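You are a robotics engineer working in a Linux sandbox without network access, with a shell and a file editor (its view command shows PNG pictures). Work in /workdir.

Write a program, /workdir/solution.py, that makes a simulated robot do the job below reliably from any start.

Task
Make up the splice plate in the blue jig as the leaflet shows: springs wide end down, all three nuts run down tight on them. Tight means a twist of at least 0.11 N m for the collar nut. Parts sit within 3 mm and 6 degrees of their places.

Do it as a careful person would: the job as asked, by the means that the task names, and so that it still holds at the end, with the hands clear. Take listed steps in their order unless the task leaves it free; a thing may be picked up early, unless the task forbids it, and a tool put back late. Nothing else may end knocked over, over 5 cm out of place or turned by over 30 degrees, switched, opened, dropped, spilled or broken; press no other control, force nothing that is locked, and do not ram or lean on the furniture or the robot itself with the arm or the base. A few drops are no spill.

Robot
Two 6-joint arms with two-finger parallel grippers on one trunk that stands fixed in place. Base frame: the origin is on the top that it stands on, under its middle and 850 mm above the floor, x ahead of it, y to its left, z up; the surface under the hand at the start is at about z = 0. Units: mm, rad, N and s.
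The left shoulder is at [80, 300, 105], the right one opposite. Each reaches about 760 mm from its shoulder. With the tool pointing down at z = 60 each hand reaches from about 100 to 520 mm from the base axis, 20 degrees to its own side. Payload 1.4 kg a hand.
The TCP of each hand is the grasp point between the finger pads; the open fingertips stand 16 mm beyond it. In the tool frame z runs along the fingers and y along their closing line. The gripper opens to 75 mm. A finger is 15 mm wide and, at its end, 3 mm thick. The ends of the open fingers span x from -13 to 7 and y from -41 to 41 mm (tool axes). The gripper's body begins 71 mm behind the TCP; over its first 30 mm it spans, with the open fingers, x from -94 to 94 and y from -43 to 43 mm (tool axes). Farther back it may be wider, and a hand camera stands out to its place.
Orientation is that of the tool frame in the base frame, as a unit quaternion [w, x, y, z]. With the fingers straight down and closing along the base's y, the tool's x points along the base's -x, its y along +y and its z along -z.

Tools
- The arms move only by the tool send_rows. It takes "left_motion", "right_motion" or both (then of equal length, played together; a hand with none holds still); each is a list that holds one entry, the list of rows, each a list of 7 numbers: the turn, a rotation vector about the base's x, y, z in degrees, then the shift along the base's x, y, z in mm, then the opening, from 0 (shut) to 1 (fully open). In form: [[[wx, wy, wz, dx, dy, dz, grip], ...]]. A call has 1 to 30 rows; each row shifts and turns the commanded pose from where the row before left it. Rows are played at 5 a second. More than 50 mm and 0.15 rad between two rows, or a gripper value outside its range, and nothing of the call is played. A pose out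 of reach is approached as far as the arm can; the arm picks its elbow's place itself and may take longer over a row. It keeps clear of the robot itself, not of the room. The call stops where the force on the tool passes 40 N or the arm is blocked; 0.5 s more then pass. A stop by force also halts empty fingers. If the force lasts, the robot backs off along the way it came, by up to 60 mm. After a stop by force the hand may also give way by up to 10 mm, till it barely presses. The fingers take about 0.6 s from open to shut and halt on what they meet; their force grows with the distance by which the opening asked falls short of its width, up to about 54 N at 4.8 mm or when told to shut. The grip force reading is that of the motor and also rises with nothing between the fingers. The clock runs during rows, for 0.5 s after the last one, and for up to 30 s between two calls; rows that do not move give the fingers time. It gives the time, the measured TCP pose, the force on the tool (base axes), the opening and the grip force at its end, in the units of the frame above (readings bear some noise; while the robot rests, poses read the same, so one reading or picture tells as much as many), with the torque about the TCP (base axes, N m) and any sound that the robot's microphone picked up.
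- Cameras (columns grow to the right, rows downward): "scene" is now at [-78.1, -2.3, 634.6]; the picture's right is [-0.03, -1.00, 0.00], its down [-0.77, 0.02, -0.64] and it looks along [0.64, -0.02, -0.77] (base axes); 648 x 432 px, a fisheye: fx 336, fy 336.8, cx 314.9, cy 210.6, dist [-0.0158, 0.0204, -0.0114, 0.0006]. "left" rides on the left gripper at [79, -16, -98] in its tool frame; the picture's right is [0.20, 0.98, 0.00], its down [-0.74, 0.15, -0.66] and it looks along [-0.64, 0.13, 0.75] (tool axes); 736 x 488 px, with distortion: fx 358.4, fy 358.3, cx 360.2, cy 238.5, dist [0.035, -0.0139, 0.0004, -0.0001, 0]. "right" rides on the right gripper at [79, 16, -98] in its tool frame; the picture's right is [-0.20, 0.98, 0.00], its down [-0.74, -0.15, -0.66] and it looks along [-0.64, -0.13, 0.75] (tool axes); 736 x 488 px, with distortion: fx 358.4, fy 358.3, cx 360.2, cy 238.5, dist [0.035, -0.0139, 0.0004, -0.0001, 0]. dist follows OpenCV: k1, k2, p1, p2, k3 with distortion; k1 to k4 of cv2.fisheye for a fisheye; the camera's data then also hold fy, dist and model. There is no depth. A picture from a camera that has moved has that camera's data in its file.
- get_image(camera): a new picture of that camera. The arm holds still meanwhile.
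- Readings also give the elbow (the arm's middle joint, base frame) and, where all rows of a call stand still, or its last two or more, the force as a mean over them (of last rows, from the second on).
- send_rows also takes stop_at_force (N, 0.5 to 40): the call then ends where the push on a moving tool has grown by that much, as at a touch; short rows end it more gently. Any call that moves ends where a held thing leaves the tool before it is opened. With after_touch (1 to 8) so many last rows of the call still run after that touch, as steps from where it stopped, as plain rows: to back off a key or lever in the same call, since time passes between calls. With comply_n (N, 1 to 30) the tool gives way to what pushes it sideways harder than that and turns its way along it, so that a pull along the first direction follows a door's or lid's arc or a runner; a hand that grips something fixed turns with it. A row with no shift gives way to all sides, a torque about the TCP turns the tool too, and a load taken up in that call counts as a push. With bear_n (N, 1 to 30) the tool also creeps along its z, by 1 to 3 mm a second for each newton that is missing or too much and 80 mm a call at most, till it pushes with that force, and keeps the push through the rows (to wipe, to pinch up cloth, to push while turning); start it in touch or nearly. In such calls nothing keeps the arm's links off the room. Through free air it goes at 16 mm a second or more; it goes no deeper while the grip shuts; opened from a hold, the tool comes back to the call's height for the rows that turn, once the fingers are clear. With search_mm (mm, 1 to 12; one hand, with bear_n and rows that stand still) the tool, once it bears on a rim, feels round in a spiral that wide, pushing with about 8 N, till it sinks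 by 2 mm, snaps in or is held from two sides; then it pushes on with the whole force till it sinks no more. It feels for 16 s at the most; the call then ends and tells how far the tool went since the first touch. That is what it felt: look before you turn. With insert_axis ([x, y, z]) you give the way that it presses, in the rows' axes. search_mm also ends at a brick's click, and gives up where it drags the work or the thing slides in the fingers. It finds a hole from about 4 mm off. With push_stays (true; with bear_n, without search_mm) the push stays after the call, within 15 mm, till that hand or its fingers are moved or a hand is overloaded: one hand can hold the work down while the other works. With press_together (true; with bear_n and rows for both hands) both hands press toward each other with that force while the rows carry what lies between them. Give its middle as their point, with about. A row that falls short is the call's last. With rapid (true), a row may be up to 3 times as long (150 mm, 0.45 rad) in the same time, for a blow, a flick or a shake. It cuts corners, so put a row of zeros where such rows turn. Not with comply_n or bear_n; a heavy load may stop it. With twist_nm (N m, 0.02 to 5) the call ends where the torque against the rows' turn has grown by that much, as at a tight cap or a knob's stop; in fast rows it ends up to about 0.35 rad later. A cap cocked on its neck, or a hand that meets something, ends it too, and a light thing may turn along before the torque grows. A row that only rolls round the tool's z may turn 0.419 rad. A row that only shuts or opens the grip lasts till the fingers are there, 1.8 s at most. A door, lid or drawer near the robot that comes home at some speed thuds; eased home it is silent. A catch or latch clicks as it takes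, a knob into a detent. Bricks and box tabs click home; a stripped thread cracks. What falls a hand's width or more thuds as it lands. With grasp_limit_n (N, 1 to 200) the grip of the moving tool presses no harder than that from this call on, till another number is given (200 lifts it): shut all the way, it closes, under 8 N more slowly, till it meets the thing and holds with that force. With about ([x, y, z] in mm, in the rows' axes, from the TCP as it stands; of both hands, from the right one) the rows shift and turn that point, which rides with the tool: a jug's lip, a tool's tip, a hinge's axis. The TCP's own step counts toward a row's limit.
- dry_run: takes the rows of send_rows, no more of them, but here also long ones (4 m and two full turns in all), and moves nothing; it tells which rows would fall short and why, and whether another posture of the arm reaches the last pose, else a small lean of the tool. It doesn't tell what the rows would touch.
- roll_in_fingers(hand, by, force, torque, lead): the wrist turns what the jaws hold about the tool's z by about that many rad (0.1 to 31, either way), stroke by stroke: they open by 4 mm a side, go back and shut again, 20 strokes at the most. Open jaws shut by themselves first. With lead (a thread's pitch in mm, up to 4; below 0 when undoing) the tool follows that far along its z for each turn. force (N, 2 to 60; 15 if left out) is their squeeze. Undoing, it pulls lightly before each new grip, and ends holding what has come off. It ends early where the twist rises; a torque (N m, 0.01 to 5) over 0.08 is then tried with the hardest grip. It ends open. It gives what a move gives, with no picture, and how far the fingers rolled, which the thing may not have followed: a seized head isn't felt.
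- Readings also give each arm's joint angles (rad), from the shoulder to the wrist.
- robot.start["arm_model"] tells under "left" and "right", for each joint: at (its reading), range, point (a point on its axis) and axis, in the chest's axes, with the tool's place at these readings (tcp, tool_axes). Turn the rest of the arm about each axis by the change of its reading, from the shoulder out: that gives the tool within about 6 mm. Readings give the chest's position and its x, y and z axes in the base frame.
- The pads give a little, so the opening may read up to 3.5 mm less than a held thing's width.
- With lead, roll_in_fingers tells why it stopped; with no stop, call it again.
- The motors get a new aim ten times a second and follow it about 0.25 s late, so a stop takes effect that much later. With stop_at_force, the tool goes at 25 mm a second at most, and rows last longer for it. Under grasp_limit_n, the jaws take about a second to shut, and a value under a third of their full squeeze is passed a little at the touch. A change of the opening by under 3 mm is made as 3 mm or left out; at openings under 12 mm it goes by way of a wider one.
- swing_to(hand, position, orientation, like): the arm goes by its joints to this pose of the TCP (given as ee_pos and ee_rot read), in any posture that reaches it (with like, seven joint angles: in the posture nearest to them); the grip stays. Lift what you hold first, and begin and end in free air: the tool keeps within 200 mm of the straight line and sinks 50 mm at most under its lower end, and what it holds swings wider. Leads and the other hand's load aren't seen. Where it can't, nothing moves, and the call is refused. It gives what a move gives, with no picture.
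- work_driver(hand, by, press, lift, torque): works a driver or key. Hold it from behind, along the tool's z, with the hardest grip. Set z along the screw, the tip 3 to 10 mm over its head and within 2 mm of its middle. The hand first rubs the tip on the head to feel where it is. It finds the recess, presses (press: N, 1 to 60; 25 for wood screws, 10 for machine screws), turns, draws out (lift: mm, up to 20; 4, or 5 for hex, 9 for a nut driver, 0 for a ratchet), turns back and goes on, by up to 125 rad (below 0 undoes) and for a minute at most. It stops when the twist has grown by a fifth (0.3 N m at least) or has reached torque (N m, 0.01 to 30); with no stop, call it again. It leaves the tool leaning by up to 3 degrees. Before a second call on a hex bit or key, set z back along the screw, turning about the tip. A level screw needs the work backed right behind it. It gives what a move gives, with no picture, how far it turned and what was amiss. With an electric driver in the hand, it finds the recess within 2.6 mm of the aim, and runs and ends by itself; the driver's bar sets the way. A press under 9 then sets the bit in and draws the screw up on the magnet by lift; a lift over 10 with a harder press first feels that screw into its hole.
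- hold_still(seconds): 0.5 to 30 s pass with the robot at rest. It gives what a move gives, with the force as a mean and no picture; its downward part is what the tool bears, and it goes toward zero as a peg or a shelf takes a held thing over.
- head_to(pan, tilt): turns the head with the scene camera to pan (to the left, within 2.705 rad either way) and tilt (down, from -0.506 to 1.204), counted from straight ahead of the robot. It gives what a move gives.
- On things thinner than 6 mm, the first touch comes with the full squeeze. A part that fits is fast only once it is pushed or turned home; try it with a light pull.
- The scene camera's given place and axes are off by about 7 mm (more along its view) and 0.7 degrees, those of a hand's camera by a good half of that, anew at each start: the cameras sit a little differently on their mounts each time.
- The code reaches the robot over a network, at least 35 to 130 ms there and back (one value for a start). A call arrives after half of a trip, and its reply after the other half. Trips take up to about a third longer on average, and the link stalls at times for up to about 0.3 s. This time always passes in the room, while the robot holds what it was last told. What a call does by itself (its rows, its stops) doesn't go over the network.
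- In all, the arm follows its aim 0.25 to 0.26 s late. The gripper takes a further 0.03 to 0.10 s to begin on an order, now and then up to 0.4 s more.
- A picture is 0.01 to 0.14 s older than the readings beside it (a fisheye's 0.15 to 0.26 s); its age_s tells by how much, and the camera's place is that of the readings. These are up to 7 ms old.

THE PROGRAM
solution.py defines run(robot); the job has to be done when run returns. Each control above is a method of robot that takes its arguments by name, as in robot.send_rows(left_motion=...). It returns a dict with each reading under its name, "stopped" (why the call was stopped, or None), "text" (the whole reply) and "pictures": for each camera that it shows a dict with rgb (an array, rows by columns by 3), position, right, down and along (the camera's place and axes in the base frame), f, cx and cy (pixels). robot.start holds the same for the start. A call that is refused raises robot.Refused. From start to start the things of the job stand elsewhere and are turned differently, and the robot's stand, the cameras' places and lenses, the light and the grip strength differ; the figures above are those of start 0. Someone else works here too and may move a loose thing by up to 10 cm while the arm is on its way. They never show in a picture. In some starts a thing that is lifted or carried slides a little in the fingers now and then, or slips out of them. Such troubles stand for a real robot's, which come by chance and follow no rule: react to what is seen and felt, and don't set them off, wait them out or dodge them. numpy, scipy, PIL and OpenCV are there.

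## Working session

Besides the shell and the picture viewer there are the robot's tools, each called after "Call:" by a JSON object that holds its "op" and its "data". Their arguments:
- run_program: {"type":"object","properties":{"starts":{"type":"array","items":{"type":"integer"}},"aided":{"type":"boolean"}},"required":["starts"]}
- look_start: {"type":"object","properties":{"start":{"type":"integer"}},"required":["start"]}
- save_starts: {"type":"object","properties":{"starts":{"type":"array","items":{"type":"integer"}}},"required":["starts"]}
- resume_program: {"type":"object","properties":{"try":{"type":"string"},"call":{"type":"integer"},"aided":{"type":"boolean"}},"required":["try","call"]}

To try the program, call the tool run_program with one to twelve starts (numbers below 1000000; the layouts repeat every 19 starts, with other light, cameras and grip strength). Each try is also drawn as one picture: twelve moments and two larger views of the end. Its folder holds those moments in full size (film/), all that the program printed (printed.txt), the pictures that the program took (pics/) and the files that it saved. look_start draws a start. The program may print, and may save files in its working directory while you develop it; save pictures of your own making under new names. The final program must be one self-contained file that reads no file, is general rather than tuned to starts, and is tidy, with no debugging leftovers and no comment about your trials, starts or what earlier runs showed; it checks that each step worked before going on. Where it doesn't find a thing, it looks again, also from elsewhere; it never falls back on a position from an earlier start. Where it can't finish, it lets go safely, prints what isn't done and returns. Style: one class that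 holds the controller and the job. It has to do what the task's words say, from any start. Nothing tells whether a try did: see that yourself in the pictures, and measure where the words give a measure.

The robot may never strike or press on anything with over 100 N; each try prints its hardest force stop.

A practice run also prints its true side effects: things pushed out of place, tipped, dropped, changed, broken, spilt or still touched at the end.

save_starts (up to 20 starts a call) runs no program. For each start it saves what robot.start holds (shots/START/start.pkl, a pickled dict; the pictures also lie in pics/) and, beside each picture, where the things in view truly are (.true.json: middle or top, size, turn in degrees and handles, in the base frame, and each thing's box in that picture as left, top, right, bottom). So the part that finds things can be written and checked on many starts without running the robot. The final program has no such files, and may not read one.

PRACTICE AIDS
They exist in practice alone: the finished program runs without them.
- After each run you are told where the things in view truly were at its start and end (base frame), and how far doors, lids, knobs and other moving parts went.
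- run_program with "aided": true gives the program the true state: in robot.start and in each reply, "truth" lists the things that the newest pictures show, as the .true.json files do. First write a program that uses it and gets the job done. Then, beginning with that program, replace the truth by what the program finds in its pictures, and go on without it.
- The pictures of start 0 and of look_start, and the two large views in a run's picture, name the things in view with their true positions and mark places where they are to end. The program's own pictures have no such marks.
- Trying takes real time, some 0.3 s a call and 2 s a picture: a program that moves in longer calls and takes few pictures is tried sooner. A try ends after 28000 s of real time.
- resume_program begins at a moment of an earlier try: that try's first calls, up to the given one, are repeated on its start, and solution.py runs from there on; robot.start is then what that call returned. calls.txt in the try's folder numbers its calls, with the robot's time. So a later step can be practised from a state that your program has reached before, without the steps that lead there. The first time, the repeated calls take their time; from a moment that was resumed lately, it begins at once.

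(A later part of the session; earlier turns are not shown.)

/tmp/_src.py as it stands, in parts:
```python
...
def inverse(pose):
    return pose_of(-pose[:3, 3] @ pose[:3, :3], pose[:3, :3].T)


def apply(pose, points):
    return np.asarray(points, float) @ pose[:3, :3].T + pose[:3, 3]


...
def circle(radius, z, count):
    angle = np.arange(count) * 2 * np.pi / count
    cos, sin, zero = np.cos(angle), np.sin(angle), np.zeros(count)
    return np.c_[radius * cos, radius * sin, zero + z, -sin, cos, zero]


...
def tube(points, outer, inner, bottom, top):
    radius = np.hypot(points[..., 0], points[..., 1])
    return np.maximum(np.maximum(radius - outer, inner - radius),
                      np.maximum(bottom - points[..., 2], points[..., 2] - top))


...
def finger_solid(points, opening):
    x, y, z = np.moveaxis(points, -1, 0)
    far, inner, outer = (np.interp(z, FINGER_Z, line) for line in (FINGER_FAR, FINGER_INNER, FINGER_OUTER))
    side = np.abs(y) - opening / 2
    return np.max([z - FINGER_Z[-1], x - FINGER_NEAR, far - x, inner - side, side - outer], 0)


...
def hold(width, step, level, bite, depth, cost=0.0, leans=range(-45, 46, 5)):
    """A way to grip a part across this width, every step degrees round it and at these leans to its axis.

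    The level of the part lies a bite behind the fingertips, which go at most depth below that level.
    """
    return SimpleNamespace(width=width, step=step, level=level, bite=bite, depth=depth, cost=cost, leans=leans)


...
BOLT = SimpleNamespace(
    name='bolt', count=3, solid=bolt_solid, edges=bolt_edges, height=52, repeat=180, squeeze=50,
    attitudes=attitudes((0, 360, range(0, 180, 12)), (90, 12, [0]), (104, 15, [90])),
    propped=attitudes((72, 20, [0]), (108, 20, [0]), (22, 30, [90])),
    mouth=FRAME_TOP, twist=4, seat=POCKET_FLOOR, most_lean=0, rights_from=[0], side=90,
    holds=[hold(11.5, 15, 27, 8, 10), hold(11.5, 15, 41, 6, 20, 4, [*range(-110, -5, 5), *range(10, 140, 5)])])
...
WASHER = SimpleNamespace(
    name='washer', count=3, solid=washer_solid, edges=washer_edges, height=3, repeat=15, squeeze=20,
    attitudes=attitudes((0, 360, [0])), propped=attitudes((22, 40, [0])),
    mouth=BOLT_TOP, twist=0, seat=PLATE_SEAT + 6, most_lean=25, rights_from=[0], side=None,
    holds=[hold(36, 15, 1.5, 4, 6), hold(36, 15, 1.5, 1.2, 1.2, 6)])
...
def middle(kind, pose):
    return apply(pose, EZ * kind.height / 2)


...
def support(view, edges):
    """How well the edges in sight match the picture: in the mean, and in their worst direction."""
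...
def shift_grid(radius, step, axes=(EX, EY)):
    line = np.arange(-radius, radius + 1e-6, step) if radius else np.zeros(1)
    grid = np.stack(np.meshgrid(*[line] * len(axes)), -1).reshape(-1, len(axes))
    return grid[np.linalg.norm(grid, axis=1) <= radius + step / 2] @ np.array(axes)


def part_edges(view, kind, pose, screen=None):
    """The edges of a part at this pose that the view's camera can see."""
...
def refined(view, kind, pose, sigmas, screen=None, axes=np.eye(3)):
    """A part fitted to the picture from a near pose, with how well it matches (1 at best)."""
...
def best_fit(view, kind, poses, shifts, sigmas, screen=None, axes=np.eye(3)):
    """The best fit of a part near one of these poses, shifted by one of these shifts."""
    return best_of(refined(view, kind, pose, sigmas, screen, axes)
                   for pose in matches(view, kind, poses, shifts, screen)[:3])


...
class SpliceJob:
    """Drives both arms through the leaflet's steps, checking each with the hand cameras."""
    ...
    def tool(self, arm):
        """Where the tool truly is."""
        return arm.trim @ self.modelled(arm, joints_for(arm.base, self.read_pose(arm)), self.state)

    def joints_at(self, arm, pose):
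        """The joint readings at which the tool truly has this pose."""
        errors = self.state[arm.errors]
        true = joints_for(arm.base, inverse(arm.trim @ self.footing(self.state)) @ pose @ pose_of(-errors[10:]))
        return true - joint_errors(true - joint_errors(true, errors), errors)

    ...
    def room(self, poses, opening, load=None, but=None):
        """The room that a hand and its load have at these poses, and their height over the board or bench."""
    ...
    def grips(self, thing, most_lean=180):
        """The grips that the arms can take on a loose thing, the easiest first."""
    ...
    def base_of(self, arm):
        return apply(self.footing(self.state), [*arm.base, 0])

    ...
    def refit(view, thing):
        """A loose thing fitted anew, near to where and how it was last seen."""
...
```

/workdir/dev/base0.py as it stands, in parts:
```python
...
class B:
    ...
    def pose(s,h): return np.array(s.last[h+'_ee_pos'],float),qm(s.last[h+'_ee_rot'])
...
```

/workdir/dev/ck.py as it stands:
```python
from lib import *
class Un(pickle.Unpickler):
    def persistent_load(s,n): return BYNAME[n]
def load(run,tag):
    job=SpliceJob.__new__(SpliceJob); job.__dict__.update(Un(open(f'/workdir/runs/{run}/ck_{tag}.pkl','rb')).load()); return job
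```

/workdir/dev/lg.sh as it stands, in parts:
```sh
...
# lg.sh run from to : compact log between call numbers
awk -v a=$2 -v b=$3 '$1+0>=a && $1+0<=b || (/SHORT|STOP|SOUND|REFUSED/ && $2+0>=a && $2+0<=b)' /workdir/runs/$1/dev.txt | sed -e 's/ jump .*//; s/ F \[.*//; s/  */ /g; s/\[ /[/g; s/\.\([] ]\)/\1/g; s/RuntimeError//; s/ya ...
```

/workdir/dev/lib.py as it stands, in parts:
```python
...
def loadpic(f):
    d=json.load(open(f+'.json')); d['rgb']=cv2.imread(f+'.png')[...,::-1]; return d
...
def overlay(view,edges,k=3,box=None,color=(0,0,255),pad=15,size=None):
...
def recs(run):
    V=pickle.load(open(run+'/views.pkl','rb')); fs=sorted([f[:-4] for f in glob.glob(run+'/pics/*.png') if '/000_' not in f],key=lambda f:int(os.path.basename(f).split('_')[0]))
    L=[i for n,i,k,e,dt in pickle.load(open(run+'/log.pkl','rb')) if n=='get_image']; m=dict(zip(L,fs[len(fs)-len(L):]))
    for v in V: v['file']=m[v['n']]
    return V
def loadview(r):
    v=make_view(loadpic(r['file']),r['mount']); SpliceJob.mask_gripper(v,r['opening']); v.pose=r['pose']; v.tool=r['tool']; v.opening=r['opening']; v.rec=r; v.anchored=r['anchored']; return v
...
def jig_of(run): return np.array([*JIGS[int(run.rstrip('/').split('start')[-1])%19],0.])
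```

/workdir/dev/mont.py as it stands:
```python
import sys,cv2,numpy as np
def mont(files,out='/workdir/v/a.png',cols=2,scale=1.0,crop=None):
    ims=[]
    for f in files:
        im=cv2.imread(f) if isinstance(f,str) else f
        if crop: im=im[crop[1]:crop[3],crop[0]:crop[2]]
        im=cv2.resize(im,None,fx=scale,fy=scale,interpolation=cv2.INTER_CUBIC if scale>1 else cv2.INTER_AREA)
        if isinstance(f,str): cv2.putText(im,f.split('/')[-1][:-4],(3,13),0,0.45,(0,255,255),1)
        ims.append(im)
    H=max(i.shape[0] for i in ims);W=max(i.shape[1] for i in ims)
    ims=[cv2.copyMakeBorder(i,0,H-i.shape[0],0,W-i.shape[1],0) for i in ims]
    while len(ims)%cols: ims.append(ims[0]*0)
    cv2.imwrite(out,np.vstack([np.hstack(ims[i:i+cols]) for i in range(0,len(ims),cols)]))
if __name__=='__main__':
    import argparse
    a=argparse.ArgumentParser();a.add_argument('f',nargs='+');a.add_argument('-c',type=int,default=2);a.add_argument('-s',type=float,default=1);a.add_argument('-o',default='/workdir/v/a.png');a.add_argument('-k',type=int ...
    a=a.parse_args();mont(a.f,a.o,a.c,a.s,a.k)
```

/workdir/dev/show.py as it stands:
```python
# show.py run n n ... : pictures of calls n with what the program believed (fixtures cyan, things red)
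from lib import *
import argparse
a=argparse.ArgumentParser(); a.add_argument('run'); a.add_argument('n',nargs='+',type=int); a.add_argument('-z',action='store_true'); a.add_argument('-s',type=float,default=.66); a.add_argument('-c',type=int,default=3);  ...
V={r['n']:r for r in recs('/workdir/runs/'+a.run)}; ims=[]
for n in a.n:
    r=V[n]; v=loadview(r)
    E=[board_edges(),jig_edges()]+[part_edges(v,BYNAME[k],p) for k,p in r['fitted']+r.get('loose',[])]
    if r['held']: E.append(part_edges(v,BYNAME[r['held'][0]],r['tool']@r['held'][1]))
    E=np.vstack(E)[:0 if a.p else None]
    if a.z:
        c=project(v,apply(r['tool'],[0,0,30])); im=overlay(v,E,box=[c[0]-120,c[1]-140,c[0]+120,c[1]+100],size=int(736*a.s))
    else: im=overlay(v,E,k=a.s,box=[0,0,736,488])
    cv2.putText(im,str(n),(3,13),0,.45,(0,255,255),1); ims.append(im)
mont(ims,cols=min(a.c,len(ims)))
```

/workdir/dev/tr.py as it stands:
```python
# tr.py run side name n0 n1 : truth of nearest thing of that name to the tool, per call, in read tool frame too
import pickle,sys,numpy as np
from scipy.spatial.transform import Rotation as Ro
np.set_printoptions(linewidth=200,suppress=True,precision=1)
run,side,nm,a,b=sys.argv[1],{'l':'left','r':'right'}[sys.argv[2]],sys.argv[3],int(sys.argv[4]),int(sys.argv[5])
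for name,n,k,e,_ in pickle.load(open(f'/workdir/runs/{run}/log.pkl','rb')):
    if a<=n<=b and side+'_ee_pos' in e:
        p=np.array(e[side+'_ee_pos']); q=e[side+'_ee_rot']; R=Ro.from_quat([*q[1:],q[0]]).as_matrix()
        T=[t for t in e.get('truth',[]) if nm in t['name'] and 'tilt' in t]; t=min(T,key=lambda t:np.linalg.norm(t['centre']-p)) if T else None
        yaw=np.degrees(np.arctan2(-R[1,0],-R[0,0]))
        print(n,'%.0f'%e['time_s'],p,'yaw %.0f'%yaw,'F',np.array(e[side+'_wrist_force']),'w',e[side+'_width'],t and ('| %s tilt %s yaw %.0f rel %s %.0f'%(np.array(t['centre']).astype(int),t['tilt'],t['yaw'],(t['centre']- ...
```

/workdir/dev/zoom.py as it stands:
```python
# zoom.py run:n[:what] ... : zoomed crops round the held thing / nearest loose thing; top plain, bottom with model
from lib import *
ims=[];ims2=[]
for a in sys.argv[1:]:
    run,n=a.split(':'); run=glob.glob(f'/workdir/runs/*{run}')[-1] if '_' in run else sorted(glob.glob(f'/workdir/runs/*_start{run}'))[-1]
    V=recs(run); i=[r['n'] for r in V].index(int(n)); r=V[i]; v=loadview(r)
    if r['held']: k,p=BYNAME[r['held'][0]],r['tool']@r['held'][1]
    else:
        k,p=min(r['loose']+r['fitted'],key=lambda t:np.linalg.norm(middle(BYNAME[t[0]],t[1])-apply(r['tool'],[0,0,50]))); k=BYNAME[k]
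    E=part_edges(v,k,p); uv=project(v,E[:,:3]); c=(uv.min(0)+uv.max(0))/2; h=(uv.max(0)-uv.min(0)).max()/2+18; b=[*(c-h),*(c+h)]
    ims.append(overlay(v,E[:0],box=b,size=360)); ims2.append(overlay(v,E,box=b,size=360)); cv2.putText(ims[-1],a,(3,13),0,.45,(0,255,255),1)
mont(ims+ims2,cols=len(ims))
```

View /workdir/v/a.png

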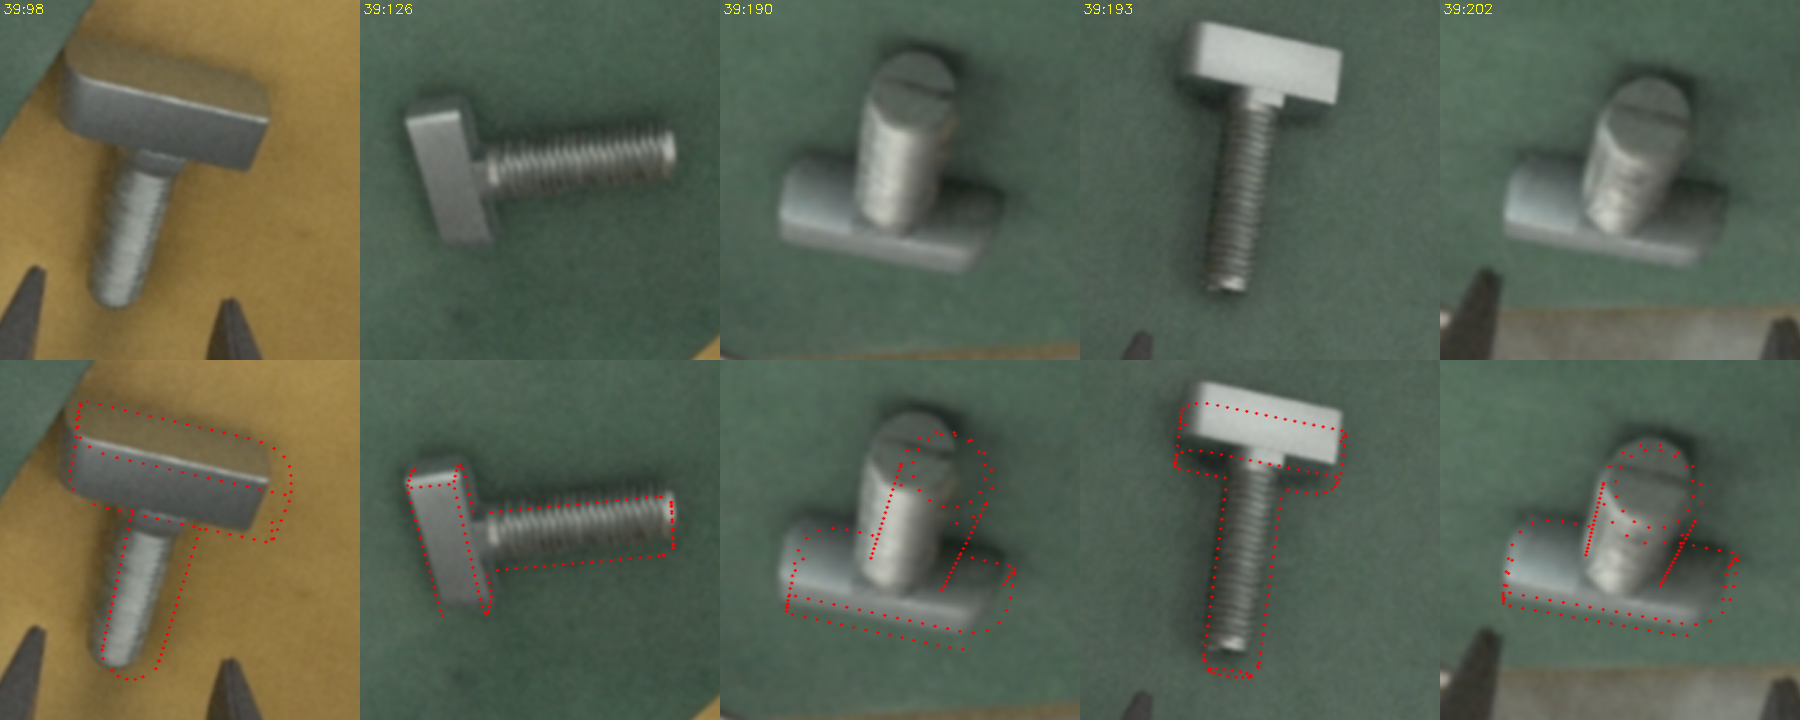

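```bash
cd /workdir/dev; export OMP_NUM_THREADS=1 OPENBLAS_NUM_THREADS=1; cat > grain1.py <<'E'
from lib import *
def grain_of(r,s,fl):
    rgb=loadpic(r['file'])['rgb'].astype(np.float32)
    log=np.log(cv2.GaussianBlur(rgb,(0,0),s)+25)
    gx,gy=cv2.Sobel(log,-1,1,0,scale=1/8),cv2.Sobel(log,-1,0,1,scale=1/8)
    e=(gx*gx+gy*gy).sum(2); f=max(fl,3*np.sqrt(np.median(e)))
    return np.dstack([(gx*gx-gy*gy).sum(2),2*(gx*gy).sum(2)])/(e+f**2)[...,None]
for run,ns in (('014_start39',(96,98,124,126,131,190,193,202,235,133,147)),('014_start43',(44,155,157,74,115))):
  V={r['n']:r for r in recs('/workdir/runs/'+run)}; J=jig_of(run)
  for n in ns:
    r=V[n]; v=loadview(r)
    k,p=min([t for t in r['loose'] if t[0]=='bolt'],key=lambda t:np.linalg.norm(middle(BOLT,t[1])-apply(r['tool'],[0,0,50]))) if any(t[0]=='bolt' for t in r['loose']) else (None,None)
    if k is None: continue
    T=min([t for t in r['truth'] if t['name']=='bare bolt'],key=lambda t:np.linalg.norm(t['centre']-J-middle(BOLT,p)))
    out=[]
    for s,fl in ((.7,.02),(1.2,.014),(1.6,.011),(2.0,.009)):
        v.grain=grain_of(r,s,fl); v.soft_grain=cv2.GaussianBlur(v.grain,(0,0),1.0)
        b=SpliceJob.refit(v,SimpleNamespace(kind=BOLT,pose=p))
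        if not b.kind: out.append('none'); continue
        out.append('%.2f %s %s'%(b.match,support(v,part_edges(v,BOLT,b.pose)).round(2),(middle(BOLT,b.pose)+J-T['centre']).round(0).astype(int)))
    print(run[-2:],n,T['tilt'],' | '.join(out))
E
python grain1.py
```

```text
39 96 90 0.50 [0.5  0.48] [-5  0  0] | 0.52 [0.53 0.47] [-5 -1  0] | 0.56 [0.59 0.52] [-5 -1  0] | 0.58 [0.61 0.54] [-5 -1  0]
39 98 90 0.43 [0.48 0.39] [-5 -5  1] | 0.50 [0.54 0.46] [-5 -5  1] | 0.53 [0.56 0.49] [-5 -5  1] | 0.55 [0.58 0.52] [-5 -5  1]
39 124 90 0.43 [0.47 0.39] [ 1  2 -2] | 0.47 [0.53 0.41] [ 1  2 -2] | 0.48 [0.55 0.41] [ 0  2 -2] | 0.47 [0.53 0.41] [ 1  2 -2]
39 126 90 0.34 [0.37 0.3 ] [ 1  3 -2] | 0.41 [0.44 0.38] [ 1  3 -2] | 0.42 [0.47 0.37] [ 1  3 -2] | 0.42 [0.47 0.37] [ 1  3 -2]
39 131 0 0.51 [0.53 0.48] [ 0 -1  0] | 0.55 [0.56 0.53] [ 0 -1  0] | 0.55 [0.58 0.52] [ 0 -1  0] | 0.56 [0.6 0.5] [ 0 -1  0]
39 190 90 0.51 [0.56 0.46] [-3  3  0] | 0.50 [0.55 0.45] [-3  3  0] | 0.47 [0.53 0.41] [-3  3  0] | 0.43 [0.5  0.36] [-2  2  0]
39 193 90 0.31 [0.35 0.28] [1 2 0] | 0.39 [0.45 0.32] [1 1 0] | 0.41 [0.49 0.32] [1 1 0] | 0.43 [0.51 0.35] [1 1 0]
39 202 90 0.50 [0.51 0.48] [-7  5  0] | 0.52 [0.57 0.46] [-6  5  0] | 0.51 [0.56 0.45] [-6  5  0] | 0.49 [0.53 0.44] [-5  4  0]
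39 235 90 0.31 [0.35 0.27] [1 2 1] | 0.38 [0.44 0.33] [1 2 1] | 0.42 [0.49 0.35] [1 2 1] | 0.45 [0.52 0.38] [1 2 1]
39 133 0 0.54 [0.59 0.49] [2 1 0] | 0.48 [0.59 0.37] [2 1 0] | 0.38 [0.54 0.23] [2 1 0] | 0.37 [0.4  0.34] [0 6 0]
39 147 0 0.74 [0.8  0.68] [0 0 0] | 0.74 [0.8  0.68] [0 0 0] | 0.73 [0.79 0.68] [0 0 0] | 0.73 [0.78 0.68] [0 0 0]
43 44 0 0.59 [0.61 0.51] [0 0 0] | 0.59 [0.64 0.51] [0 0 0] | 0.57 [0.64 0.5 ] [0 1 0] | 0.54 [0.62 0.47] [0 1 0]
43 155 0 0.53 [0.55 0.49] [ 2  2 -1] | 0.52 [0.56 0.5 ] [ 2  2 -1] | 0.49 [0.53 0.45] [ 3  3 -1] | 0.45 [0.49 0.4 ] [ 3  3 -1]
43 157 0 0.40 [0.46 0.35] [ 3  5 -2] | 0.43 [0.49 0.37] [ 2  5 -2] | 0.43 [0.5  0.37] [ 2  5 -2] | 0.41 [0.48 0.35] [ 2  5 -2]
43 74 0 0.17 [0.29 0.04] [ 28 -10 -14] | 0.15 [ 0.31 -0.01] [ 28 -10 -14] | 0.13 [ 0.32 -0.06] [ 28 -10 -14] | 0.11 [ 0.33 -0.1 ] [ 28 -10 -14]
43 115 0 0.65 [0.7 0.6] [0 0 0] | 0.65 [0.69 0.6 ] [0 0 0] | 0.64 [0.67 0.61] [0 0 0] | 0.62 [0.64 0.59] [0 0 0]
```

```bash
cd /workdir/dev; export OMP_NUM_THREADS=1 OPENBLAS_NUM_THREADS=1; python tr.py 014_start43 l bolt 153 168 | cut -c1-190; python show.py 014_start43 155 157 165 -s 0.8
```

```text
153 293 [399.4 792.  120.2] yaw 38 F [-4.4 -6.  -1. ] w 30.6 | [280 600  52] tilt 0 yaw 89 rel [ 186.6  -70.  -126.6] 51 
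154 294 [401.  794.5 104.9] yaw 37 F [0.2 0.3 1.2] w 30.6 | [280 600  52] tilt 0 yaw 89 rel [ 174.2  -69.7 -141.7] 52 
156 298 [420.6 821.4  84.1] yaw 28 F [-3.2 -8.5 -1.6] w 30.6 | [441 827  38] tilt 0 yaw -27 rel [24.2 -7.4 44. ] -55 
158 300 [424.4 824.9  77.5] yaw 27 F [-4.7 -8.1 -0.9] w 30.6 | [441 827  38] tilt 0 yaw -27 rel [21.6 -8.  36.2] -54 
159 300 [429.7 828.7  72.3] yaw 27 F [-5.7 -8.1 -0.6] w 30.6 | [441 827  38] tilt 0 yaw -27 rel [21.3 -8.5 27.9] -54 
160 301 [431.7 831.   70.6] yaw 27 F [-5.1 -8.7 -1. ] w 30.6 | [441 827  38] tilt 0 yaw -27 rel [21.5 -9.6 24.7] -54 
161 302 [431.5 831.1  67.5] yaw 27 F [-5.1 -8.5 -2.1] w 30.6 | [441 827  38] tilt 0 yaw -27 rel [18.9 -9.6 23. ] -54 
162 303 [430.1 828.5  57.5] yaw 28 F [-1.2  0.4 -1.4] w 30.6 | [441 827  38] tilt 0 yaw -27 rel [ 9.3 -7.5 18.9] -55 
163 305 [433.  831.8  64.9] yaw 27 F [-3.1 -5.8 -0.2] w 10.5 | [439 830  38] tilt 0 yaw -26 rel [18.1 -5.9 20. ] -53 
164 307 [433.5 831.   96.1] yaw 27 F [-4.7 -8.1 -2.7] w 10.5 | [440 829  69] tilt 0 yaw -26 rel [18.1 -6.4 20.3] -53 
166 309 [431.2 829.9  99.5] yaw 27 F [ 0.  -1.   0.1] w 0.0 | [426 862  18] tilt 90 yaw 9 rel [57.2 26.  61.2] -18 stopped in row 1 (left hand): the held thing left the tool; the commanded p
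167 310 [431.1 830.   99.5] yaw 27 F [-0.5 -0.6  0.8] w 12.1 | [426 862  18] tilt 90 yaw 9 rel [57.1 25.9 61.3] -18 
168 312 [414.6 819.4 109. ] yaw 28 F [4.8 8.  1.9] w 12.1 | [426 862  18] tilt 90 yaw 9 rel [50.3 26.5 83.6] -19 
```

View /workdir/v/a.png

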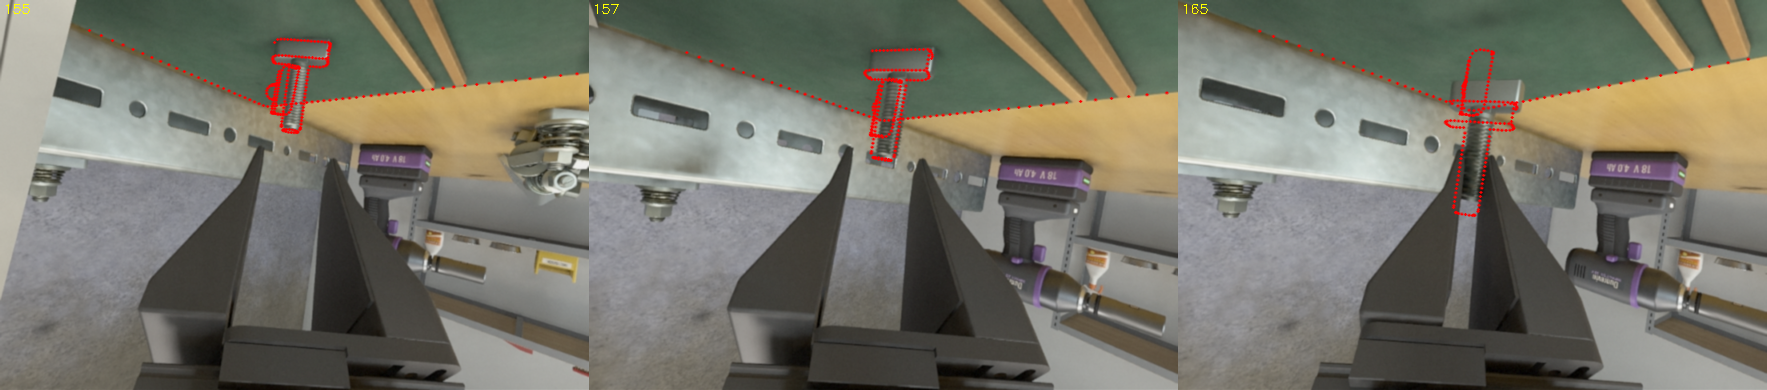

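```bash
cd /workdir/dev; export OMP_NUM_THREADS=1 OPENBLAS_NUM_THREADS=1; cat > t.py <<'E'
from ck import *
for name,n,k,e,_ in pickle.load(open('/workdir/runs/014_start43/log.pkl','rb')):
    if 153<=n<=166 and 'left_ee_pos' in e: print(n,np.degrees(e['left_joint angles']).round(1),np.array(k['left_motion'][0]).sum(0).round(1)[:6],[l for l in e['text'].split('\n') if not l.startswith(('left_','right_','time_s','chest','head','truth'))][:2])
job=load('014_start43','bolt-100'); job.reading=job.reading
th=[t for t in job.loose if t.kind is BOLT]; print([(middle(BOLT,t.pose),t.match) for t in th])
print(job.state[:16], job.base_of(job.arms[0]))
t=th[0] if middle(BOLT,th[0].pose)[0]<200 else th[1]
for g in job.grips(t):
    p=t.pose@g.pose
    if g.arm.side=='l'+'eft' and g.opening>25:
        j=np.degrees(job.joints_at(g.arm,p))
        if j[2]>8 and abs(j[5])<116: print(g.hold.level,g.lean,round(g.yaw),j.round(0),np.round(job.room([p],g.opening,but=t),1))
E
python t.py
```

```text
153 [-57.6  39.9   0.   64.1  26.   78.8 -12.7] [ 31.3 -42.   71.9 115.6 293.7   9.6] ["left joints allow a turn about the tool's z of: [1.745, -2.269]"]
154 [-57.6  40.    0.   68.   20.9  78.8 -12.7] [  0.   -0.    0.   -0.1  -0.2 -18.6] ["left joints allow a turn about the tool's z of: [1.745, -2.269]"]
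156 [-59.5  52.2   0.   51.4  26.9  68.6 -20.1] [ -0.5  -0.  -11.   18.1  24.8 -23.6] ["left joints allow a turn about the tool's z of: [1.571, -2.443]"]
158 [-59.4  54.5   0.   48.3  28.1  68.6 -20.3] [-0.   0.8 -0.1  3.5  3.8 -6.5] ["left joints allow a turn about the tool's z of: [1.571, -2.443]"]
159 [-59.1  57.1   0.   44.5  29.5  68.6 -20.7] [ 0.2  0.6  0.1  4.4  3.7 -5.7] ["left joints allow a turn about the tool's z of: [1.571, -2.443]"]
160 [-58.9  58.7   0.   41.8  30.9  69.2 -20.8] [ 0.1  0.4  0.4  1.   1.3 -2.3] ["left joints allow a turn about the tool's z of: [1.571, -2.443]"]
161 [-58.9  59.2   0.   41.2  31.3  69.4 -20.8] [ 0.1  0.1  0.2  1.1  0.7 -2.4] ["left joints allow a turn about the tool's z of: [1.571, -2.443]"]
162 [-58.8  59.4   0.   42.5  30.9  69.7 -20.7] [ 0.2 -0.   0.2  1.6  0.9 -1.1] ["left joints allow a turn about the tool's z of: [1.571, -2.443]"]
163 [-58.7  59.6   0.   41.1  31.   69.9 -20.8] [0. 0. 0. 0. 0. 0.] ["left joints allow a turn about the tool's z of: [1.571, -2.443]"]
164 [-58.6  61.1   0.   31.3  39.   69.9 -20.8] [-0.   0.   0.  -0.  -0.5 29.8] ["left joints allow a turn about the tool's z of: [1.571, -2.443]"]
166 [-58.7  61.1   0.   30.2  40.5  70.2 -20.7] [   9.6    9.1   23.1  -76.4 -621.3   44.8] ["left joints allow a turn about the tool's z of: [1.571, -2.443]", 'stopped in row 1 (left hand): the held thing left the tool; the commanded pose is now the measured one']
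[(array([207.22, 358.64,  24.6 ]), np.float64(0.5613509935557633)), (array([162.67, 327.55,  38.01]), np.float64(0.41549658789168725))]
[-6.17 -7.95 -0.21  0.39 -0.28  0.33  1.16  0.25 -1.78  0.8   1.39  0.29 -0.32 -0.5   0.46 -0.44] [-213.87 -199.2     0.  ]
27 45 270 [54. 60. 27. 32. -3. -1.] [-16.7  17. ]
27 45 255 [56. 61. 24. 35. 10. 12.] [ 2.6 17. ]
27 45 285 [ 51.  64.  19.  38. -15. -13.] [-29.5  17. ]
41 45 270 [54. 60. 23. 36. -3. -1.] [-17.4  31.8]
41 45 255 [56. 62. 20. 38. 10. 12.] [ 7.3 31.8]
41 45 285 [ 51.  65.  13.  43. -15. -13.] [-22.6  31.8]
41 50 270 [54. 53. 40. 21. -3. -0.] [-16.3  21.7]
41 50 255 [57. 54. 38. 23. 11. 11.] [ 4.  21.7]
41 50 285 [ 51.  56.  34.  26. -17. -12.] [-28.6  21.8]
41 50 240 [59. 60. 26. 33. 24. 24.] [ 7.3 21.7]
41 50 300 [ 48.  66.  14.  41. -29. -26.] [-57.3  21.8]
```

```bash
cd /workdir; for s in 38 40 44 46 49 51 54 56; do awk -v s=$s '/ATTEMPT washer/{k=$5} /let go washer|seat .* washer/{print s, $0}' runs/014_start$s/dev.txt | sed -e 's/ t[0-9]* //; s/lean [^|]*|//; s/tilt.*//; s/  */ /g; s/\[ /[/g; s/\.\([] ]\)/\1/g; s/washer //' | awk '{printf "%s ; ", $0} /seat/{print ""}' | head -7; done
```

```text
38 256 let go [-0.2 100.5 44.7] true [0 102 44]  ; 38 257 seat 0.68 [-0.7 102.2 44.5] true [0 102 44]  ; 
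38 276 let go [0.4 99.6 46 ] true [2 101 44]  ; 38 277 seat 0.47 [0.8 101.5 44.5] true [2 101 44]  ; 
38 322 let go [1.4 -0.8 47.9] true [-2 0 45]  ; 38 323 seat 0.79 [-2.2 0.2 44.5] true [-2 0 45]  ; 
38 334 seat 0.51 [-1.9 0 44.5] true [-2 0 45]  ; 
38 338 seat 0.56 [-1.9 -0.3 44.5] true [-2 0 45]  ; 
38 347 seat 0.54 [-1.8 0.5 44.5] true [-2 0 45]  ; 
38 356 seat 0.56 [-1.9 -0 44.5] true [-2 0 45]  ; 
40 281 let go [-0 101.3 45.3] true [0 102 44]  ; 40 282 seat 0.68 [-0 102.3 44.5] true [0 102 44]  ; 
40 309 let go [0 99.4 40.4] true [-3 99 44]  ; 40 310 seat 0.58 [-3.5 100 44.5] true [-3 99 44]  ; 
40 319 seat 0.52 [-3.1 99.7 44.5] true [-3 99 44]  ; 
40 323 seat 0.51 [-1.1 98.2 44.5] true [-3 99 44]  ; 
40 332 seat 0.59 [-1.8 98.8 44.5] true [-3 99 44]  ; 
40 336 seat 0.60 [-3 99.7 44.5] true [-3 99 44]  ; 
40 345 seat 0.57 [-3 99.5 44.5] true [-3 99 44]  ; 
44 332 let go [-0.2 100 49.8] true [0 99 44]  ; 44 333 seat 0.54 [-0.6 99.2 44.5] true [0 99 44]  ; 
44 373 let go [0.7 0.1 50 ] true [1 1 44]  ; 44 374 seat 0.59 [1.6 1.3 44.5] true [1 1 44]  ; 
44 383 seat 0.52 [1.6 -0.1 44.5] true [1 1 44]  ; 
44 426 let go [0.4 -100.4 46.7] true [1 -101 44]  ; 44 427 seat 0.53 [0.1 -101.5 44.5] true [1 -101 44]  ; 
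46 303 let go [0.1 100.2 50.9] true [2 101 44]  ; 46 304 seat 0.64 [1.2 100.6 44.5] true [2 101 44]  ; 
46 346 let go [-1.2 1.1 47 ] true [1 -1 44]  ; 46 347 seat 0.62 [1.1 -0.9 44.5] true [1 -1 44]  ; 
46 391 let go [-0.1 -100 44 ] true [0 -103 44]  ; 46 392 seat 0.60 [0.4 -103.1 44.5] true [0 -103 44]  ; 
46 401 seat 0.68 [-0.1 -103.7 44.5] true [0 -103 44]  ; 
46 410 seat 0.70 [0.5 -103.6 44.5] true [0 -103 44]  ; 
46 433 let go [-0.4 -99.8 45.2] true [-1 -101 44]  ; 46 434 seat 0.69 [-1.5 -101.3 44.5] true [-1 -101 44]  ; 
46 456 let go [-0.9 -100.5 44 ] true [0 -101 44]  ; 46 457 seat 0.62 [-0.9 -101.1 44.5] true [0 -101 44]  ; 
49 434 let go [-0.1 100.4 42.5] true [-3 98 44]  ; 49 435 seat 0.54 [-4 98.2 44.5] true [-3 98 44]  ; 
49 439 seat 0.53 [-3.5 98.3 44.5] true [-3 98 44]  ; 
49 462 let go [-0.1 100.3 45.3] true [1 101 44]  ; 49 463 seat 0.52 [-0.9 101.1 44.5] true [1 101 44]  ; 
49 511 let go [0.3 0.6 48.5] true [2 -2 45]  ; 49 512 seat 0.57 [1.9 -0 44.5] true [2 -2 45]  ; 
49 534 let go [-0.1 -0.7 44.1] true [-1 0 44]  ; 49 535 seat 0.57 [-0.2 0.5 44.5] true [-1 0 44]  ; 
49 580 let go [-0.8 -99.9 38.7] true [-1 -103 44]  ; 49 581 seat 0.62 [-1.1 -102.5 44.5] true [-1 -103 44]  ; 
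49 605 let go [-0.8 -99.7 43.4] true [-1 -99 44]  ; 49 606 seat 0.56 [-1.6 -98.9 44.5] true [-1 -99 44]  ; 
51 402 let go [-0.2 99.8 41.7] true [-2 97 45]  ; 51 403 seat 0.52 [-2.1 96.7 44.5] true [-2 97 45]  ; 
51 408 seat 0.58 [-1.3 97.6 44.5] true [-2 97 45]  ; 
51 419 seat 0.70 [-1.2 97.6 44.5] true [-2 97 45]  ; 
51 425 seat 0.61 [-1.2 97.7 44.5] true [-2 97 45]  ; 
51 429 seat 0.72 [-1.1 97.6 44.5] true [-2 97 45]  ; 
51 435 seat 0.61 [-1.1 97.8 44.5] true [-2 97 45]  ; 
51 439 seat 0.69 [-1.1 97.6 44.5] true [-2 97 45]  ; 
54 341 let go [-0.2 101 44.6] true [-3 99 44]  ; 54 342 seat 0.58 [-2.9 98.9 44.5] true [-3 99 44]  ; 
54 366 let go [-0.7 100.1 42.2] true [-3 100 44]  ; 54 367 seat 0.56 [-2.7 100.2 44.5] true [-3 100 44]  ; 
54 389 let go [-0.7 99.9 43.8] true [1 101 44]  ; 54 390 seat 0.51 [0.6 101.3 44.5] true [1 101 44]  ; 
54 442 let go [0.6 0.9 51.6] true [1 2 44]  ; 54 443 seat 0.58 [0.5 1.7 44.5] true [1 2 44]  ; 
54 454 seat 0.63 [0.1 1.8 44.5] true [1 2 44]  ; 
54 463 seat 0.66 [1.3 1.8 44.5] true [1 2 44]  ; 
54 490 let go [-0.4 0.2 39.4] true [0 1 44]  ; 54 491 seat 0.48 [-0.1 1.3 44.5] true [0 1 44]  ; 
56 282 let go [-1 99.7 47.3] true [-2 98 44]  ; 56 283 seat 0.64 [-1.7 97.7 44.5] true [-2 98 44]  ; 
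56 305 let go [-1.3 99.6 45.3] true [-1 99 44]  ; 56 306 seat 0.64 [-1.2 99.1 44.5] true [-1 99 44]  ; 
56 350 let go [0.4 -0.4 51.8] true [1 0 44]  ; 56 351 seat 0.65 [-0.4 -0 44.5] true [1 0 44]  ; 
56 398 let go [-0.6 -98.2 41.6] true [-1 -99 44]  ; 56 399 seat 0.63 [-1 -97.5 44.5] true [-1 -99 44]  ; 
```

```bash
cd /workdir/dev; export OMP_NUM_THREADS=1 OPENBLAS_NUM_THREADS=1; cat > t.py <<'E'
from lib import *
for s in (38,41,44,49,54):
    V=recs(f'/workdir/runs/014_start{s}'); print(s,[(r['n'],r['tag'][:3]) for r in V if r['held'] and r['held'][0]=='washer'][:6],[r['n'] for r in V if r['tag']=='release' and any(k=='washer' and abs(p[0,3])<8 and abs(p[1,3])<110 for k,p in r['loose'])][:3])
E
python t.py
```

```text
38 [(226, 'ent'), (231, 'ent'), (245, 'low'), (267, 'low'), (291, 'ent'), (298, 'ent')] [257, 277, 323]
41 [(215, 'ent'), (222, 'ent'), (553, 'ent'), (559, 'ent'), (575, 'ent'), (596, 'low')] [605, 658, 681]
44 [(307, 'ent'), (314, 'ent'), (325, 'low'), (346, 'ent'), (352, 'ent'), (363, 'low')] [333, 374, 427]
49 [(409, 'ent'), (415, 'ent'), (424, 'low'), (451, 'low'), (477, 'ent'), (483, 'ent')] [435, 463, 512]
54 [(310, 'ent'), (317, 'ent'), (329, 'low'), (354, 'low'), (378, 'low'), (404, 'ent')] [342, 367, 390]
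```

```bash
cd /workdir/dev; export OMP_NUM_THREADS=1 OPENBLAS_NUM_THREADS=1; python zoom.py 38:226 41:215 44:307 49:409 54:310
```

```text
(no output)
```

View /workdir/v/a.png

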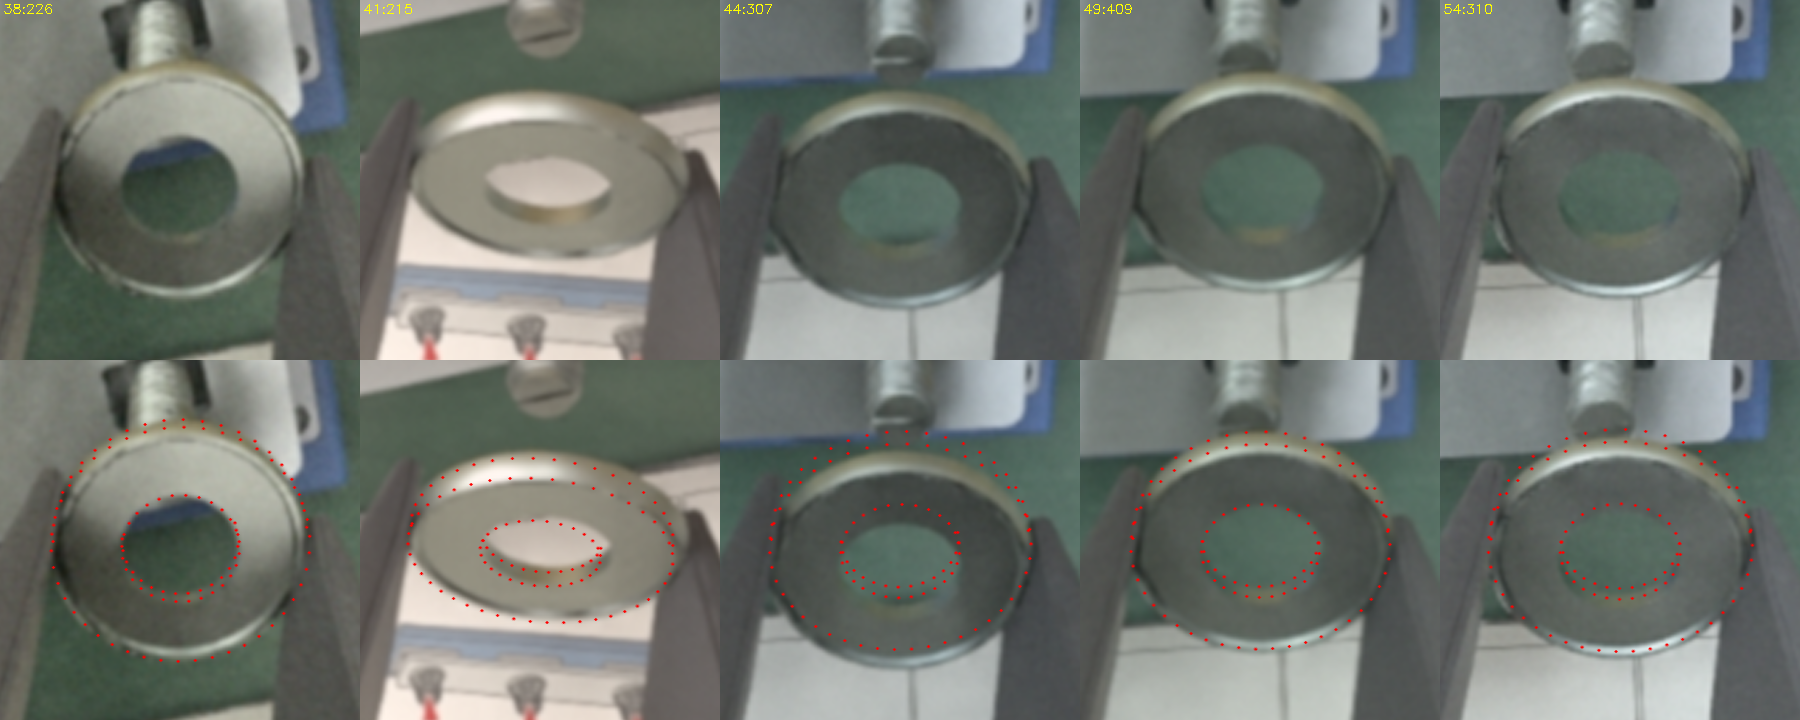

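```bash
cd /workdir/dev; export OMP_NUM_THREADS=1 OPENBLAS_NUM_THREADS=1; cat > wtune.py <<'E'
from lib import *
D=[]
for s in (38,40,41,44,46,49,51,54,56):
    V=recs(f'/workdir/runs/014_start{s}')
    H=[r for r in V if r['held'] and r['held'][0]=='washer' and r['tag']=='enter']
    idx={r['n']:i for i,r in enumerate(V)}
    first=[r for r in H if V[idx[r['n']]-1]['tag']=='take'][:2]
    for r in first:
        v=loadview(r); v.clear=np.ones_like(v.clear); tool=r['tool']
        scr=lambda p,tool=tool,o=r['opening']: finger_solid(apply(inverse(tool),p),o)-.8
        b=best_fit(v,WASHER,[tool@r['held'][1]],shift_grid(5,.7,[tool[:3,0]]),(2,2,1,1,1,1),scr); D.append((v,b.pose,scr,'h',s,r['n']))
        q=V[idx[r['n']]-1]; v=loadview(q); p=min([p for k,p in q['loose'] if k=='washer'],key=lambda p:np.linalg.norm(p[:3,3]-q['tool'][:3,3]))
        b=SpliceJob.refit(v,SimpleNamespace(kind=WASHER,pose=p)); D.append((v,b.pose,None,'l',s,q['n']))
def setp(P):
    ro,zb,zm,rf,zf,rh,zh,zhb=P
    WASHER.edges=lambda e: np.vstack([circle(ro,zb,44),circle(ro,zm,44),circle(rf,zf,44),circle(rh,zhb,28),circle(rh,zh,28)])
    WASHER.solid=lambda p: tube(p,np.interp(p[...,2],[zm-.4,zf-.4],[ro,rf-.3]),rh,zb,min(zf,zh)-.2)
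def score(P,each=False):
    setp(P); m=[refined(v,WASHER,p,(1.5,1.5,1,1,1,1),s).match for v,p,s,*_ in D]; return np.array(m) if each else np.mean(m)
print('old',np.array([refined(v,WASHER,p,(1.5,1.5,1,1,1,1),s).match for v,p,s,*_ in D]))
P=np.array([17.9,0,2.2,16.8,3,8.1,2.6,0]); best=score(P); print(best)
for step in (.4,.2):
  for it in range(2):
    for i in (0,2,3,4,5,6,7):
        for d in (step,-step):
            Q=P.copy(); Q[i]+=d; sc=score(Q)
            if sc>best+.001: best,P=sc,Q; break
    print(best,P,flush=True)
print(score(P,True))
setp(P); ims=[]
for v,p,s,t,st,n in D[::4][:6]:
    b=refined(v,WASHER,p,(1.5,1.5,1,1,1,1),s); ims.append(overlay(v,part_edges(v,WASHER,b.pose,s),size=300))
mont(ims,cols=6)
E
time python wtune.py
```

```text
old [0.6  0.7  0.53 0.84 0.54 0.79 0.49 0.63 0.39 0.68 0.54 0.72 0.65 0.67 0.35 0.78 0.51 0.82 0.46 0.78 0.44 0.7  0.61 0.7  0.56 0.64 0.43 0.65 0.48 0.75 0.43 0.77 0.42 0.83]
0.6030619978763017
0.631840189690118 [17.9  0.   2.6 17.2  3.4  8.5  2.6  0. ]
0.631840189690118 [17.9  0.   2.6 17.2  3.4  8.5  2.6  0. ]
0.6348668935697618 [17.9  0.   2.6 17.4  3.4  8.5  2.6  0. ]
0.6434951302610665 [18.1  0.   2.6 17.4  3.6  8.5  2.6  0. ]
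[0.56 0.69 0.57 0.81 0.56 0.81 0.63 0.71 0.44 0.7  0.63 0.73 0.62 0.62 0.41 0.8  0.59 0.8  0.52 0.74 0.52 0.76 0.65 0.71 0.61 0.67 0.44 0.63 0.53 0.79 0.49 0.79 0.51 0.84]
real	0m16.645s
user	0m16.067s
sys	0m0.536s
```

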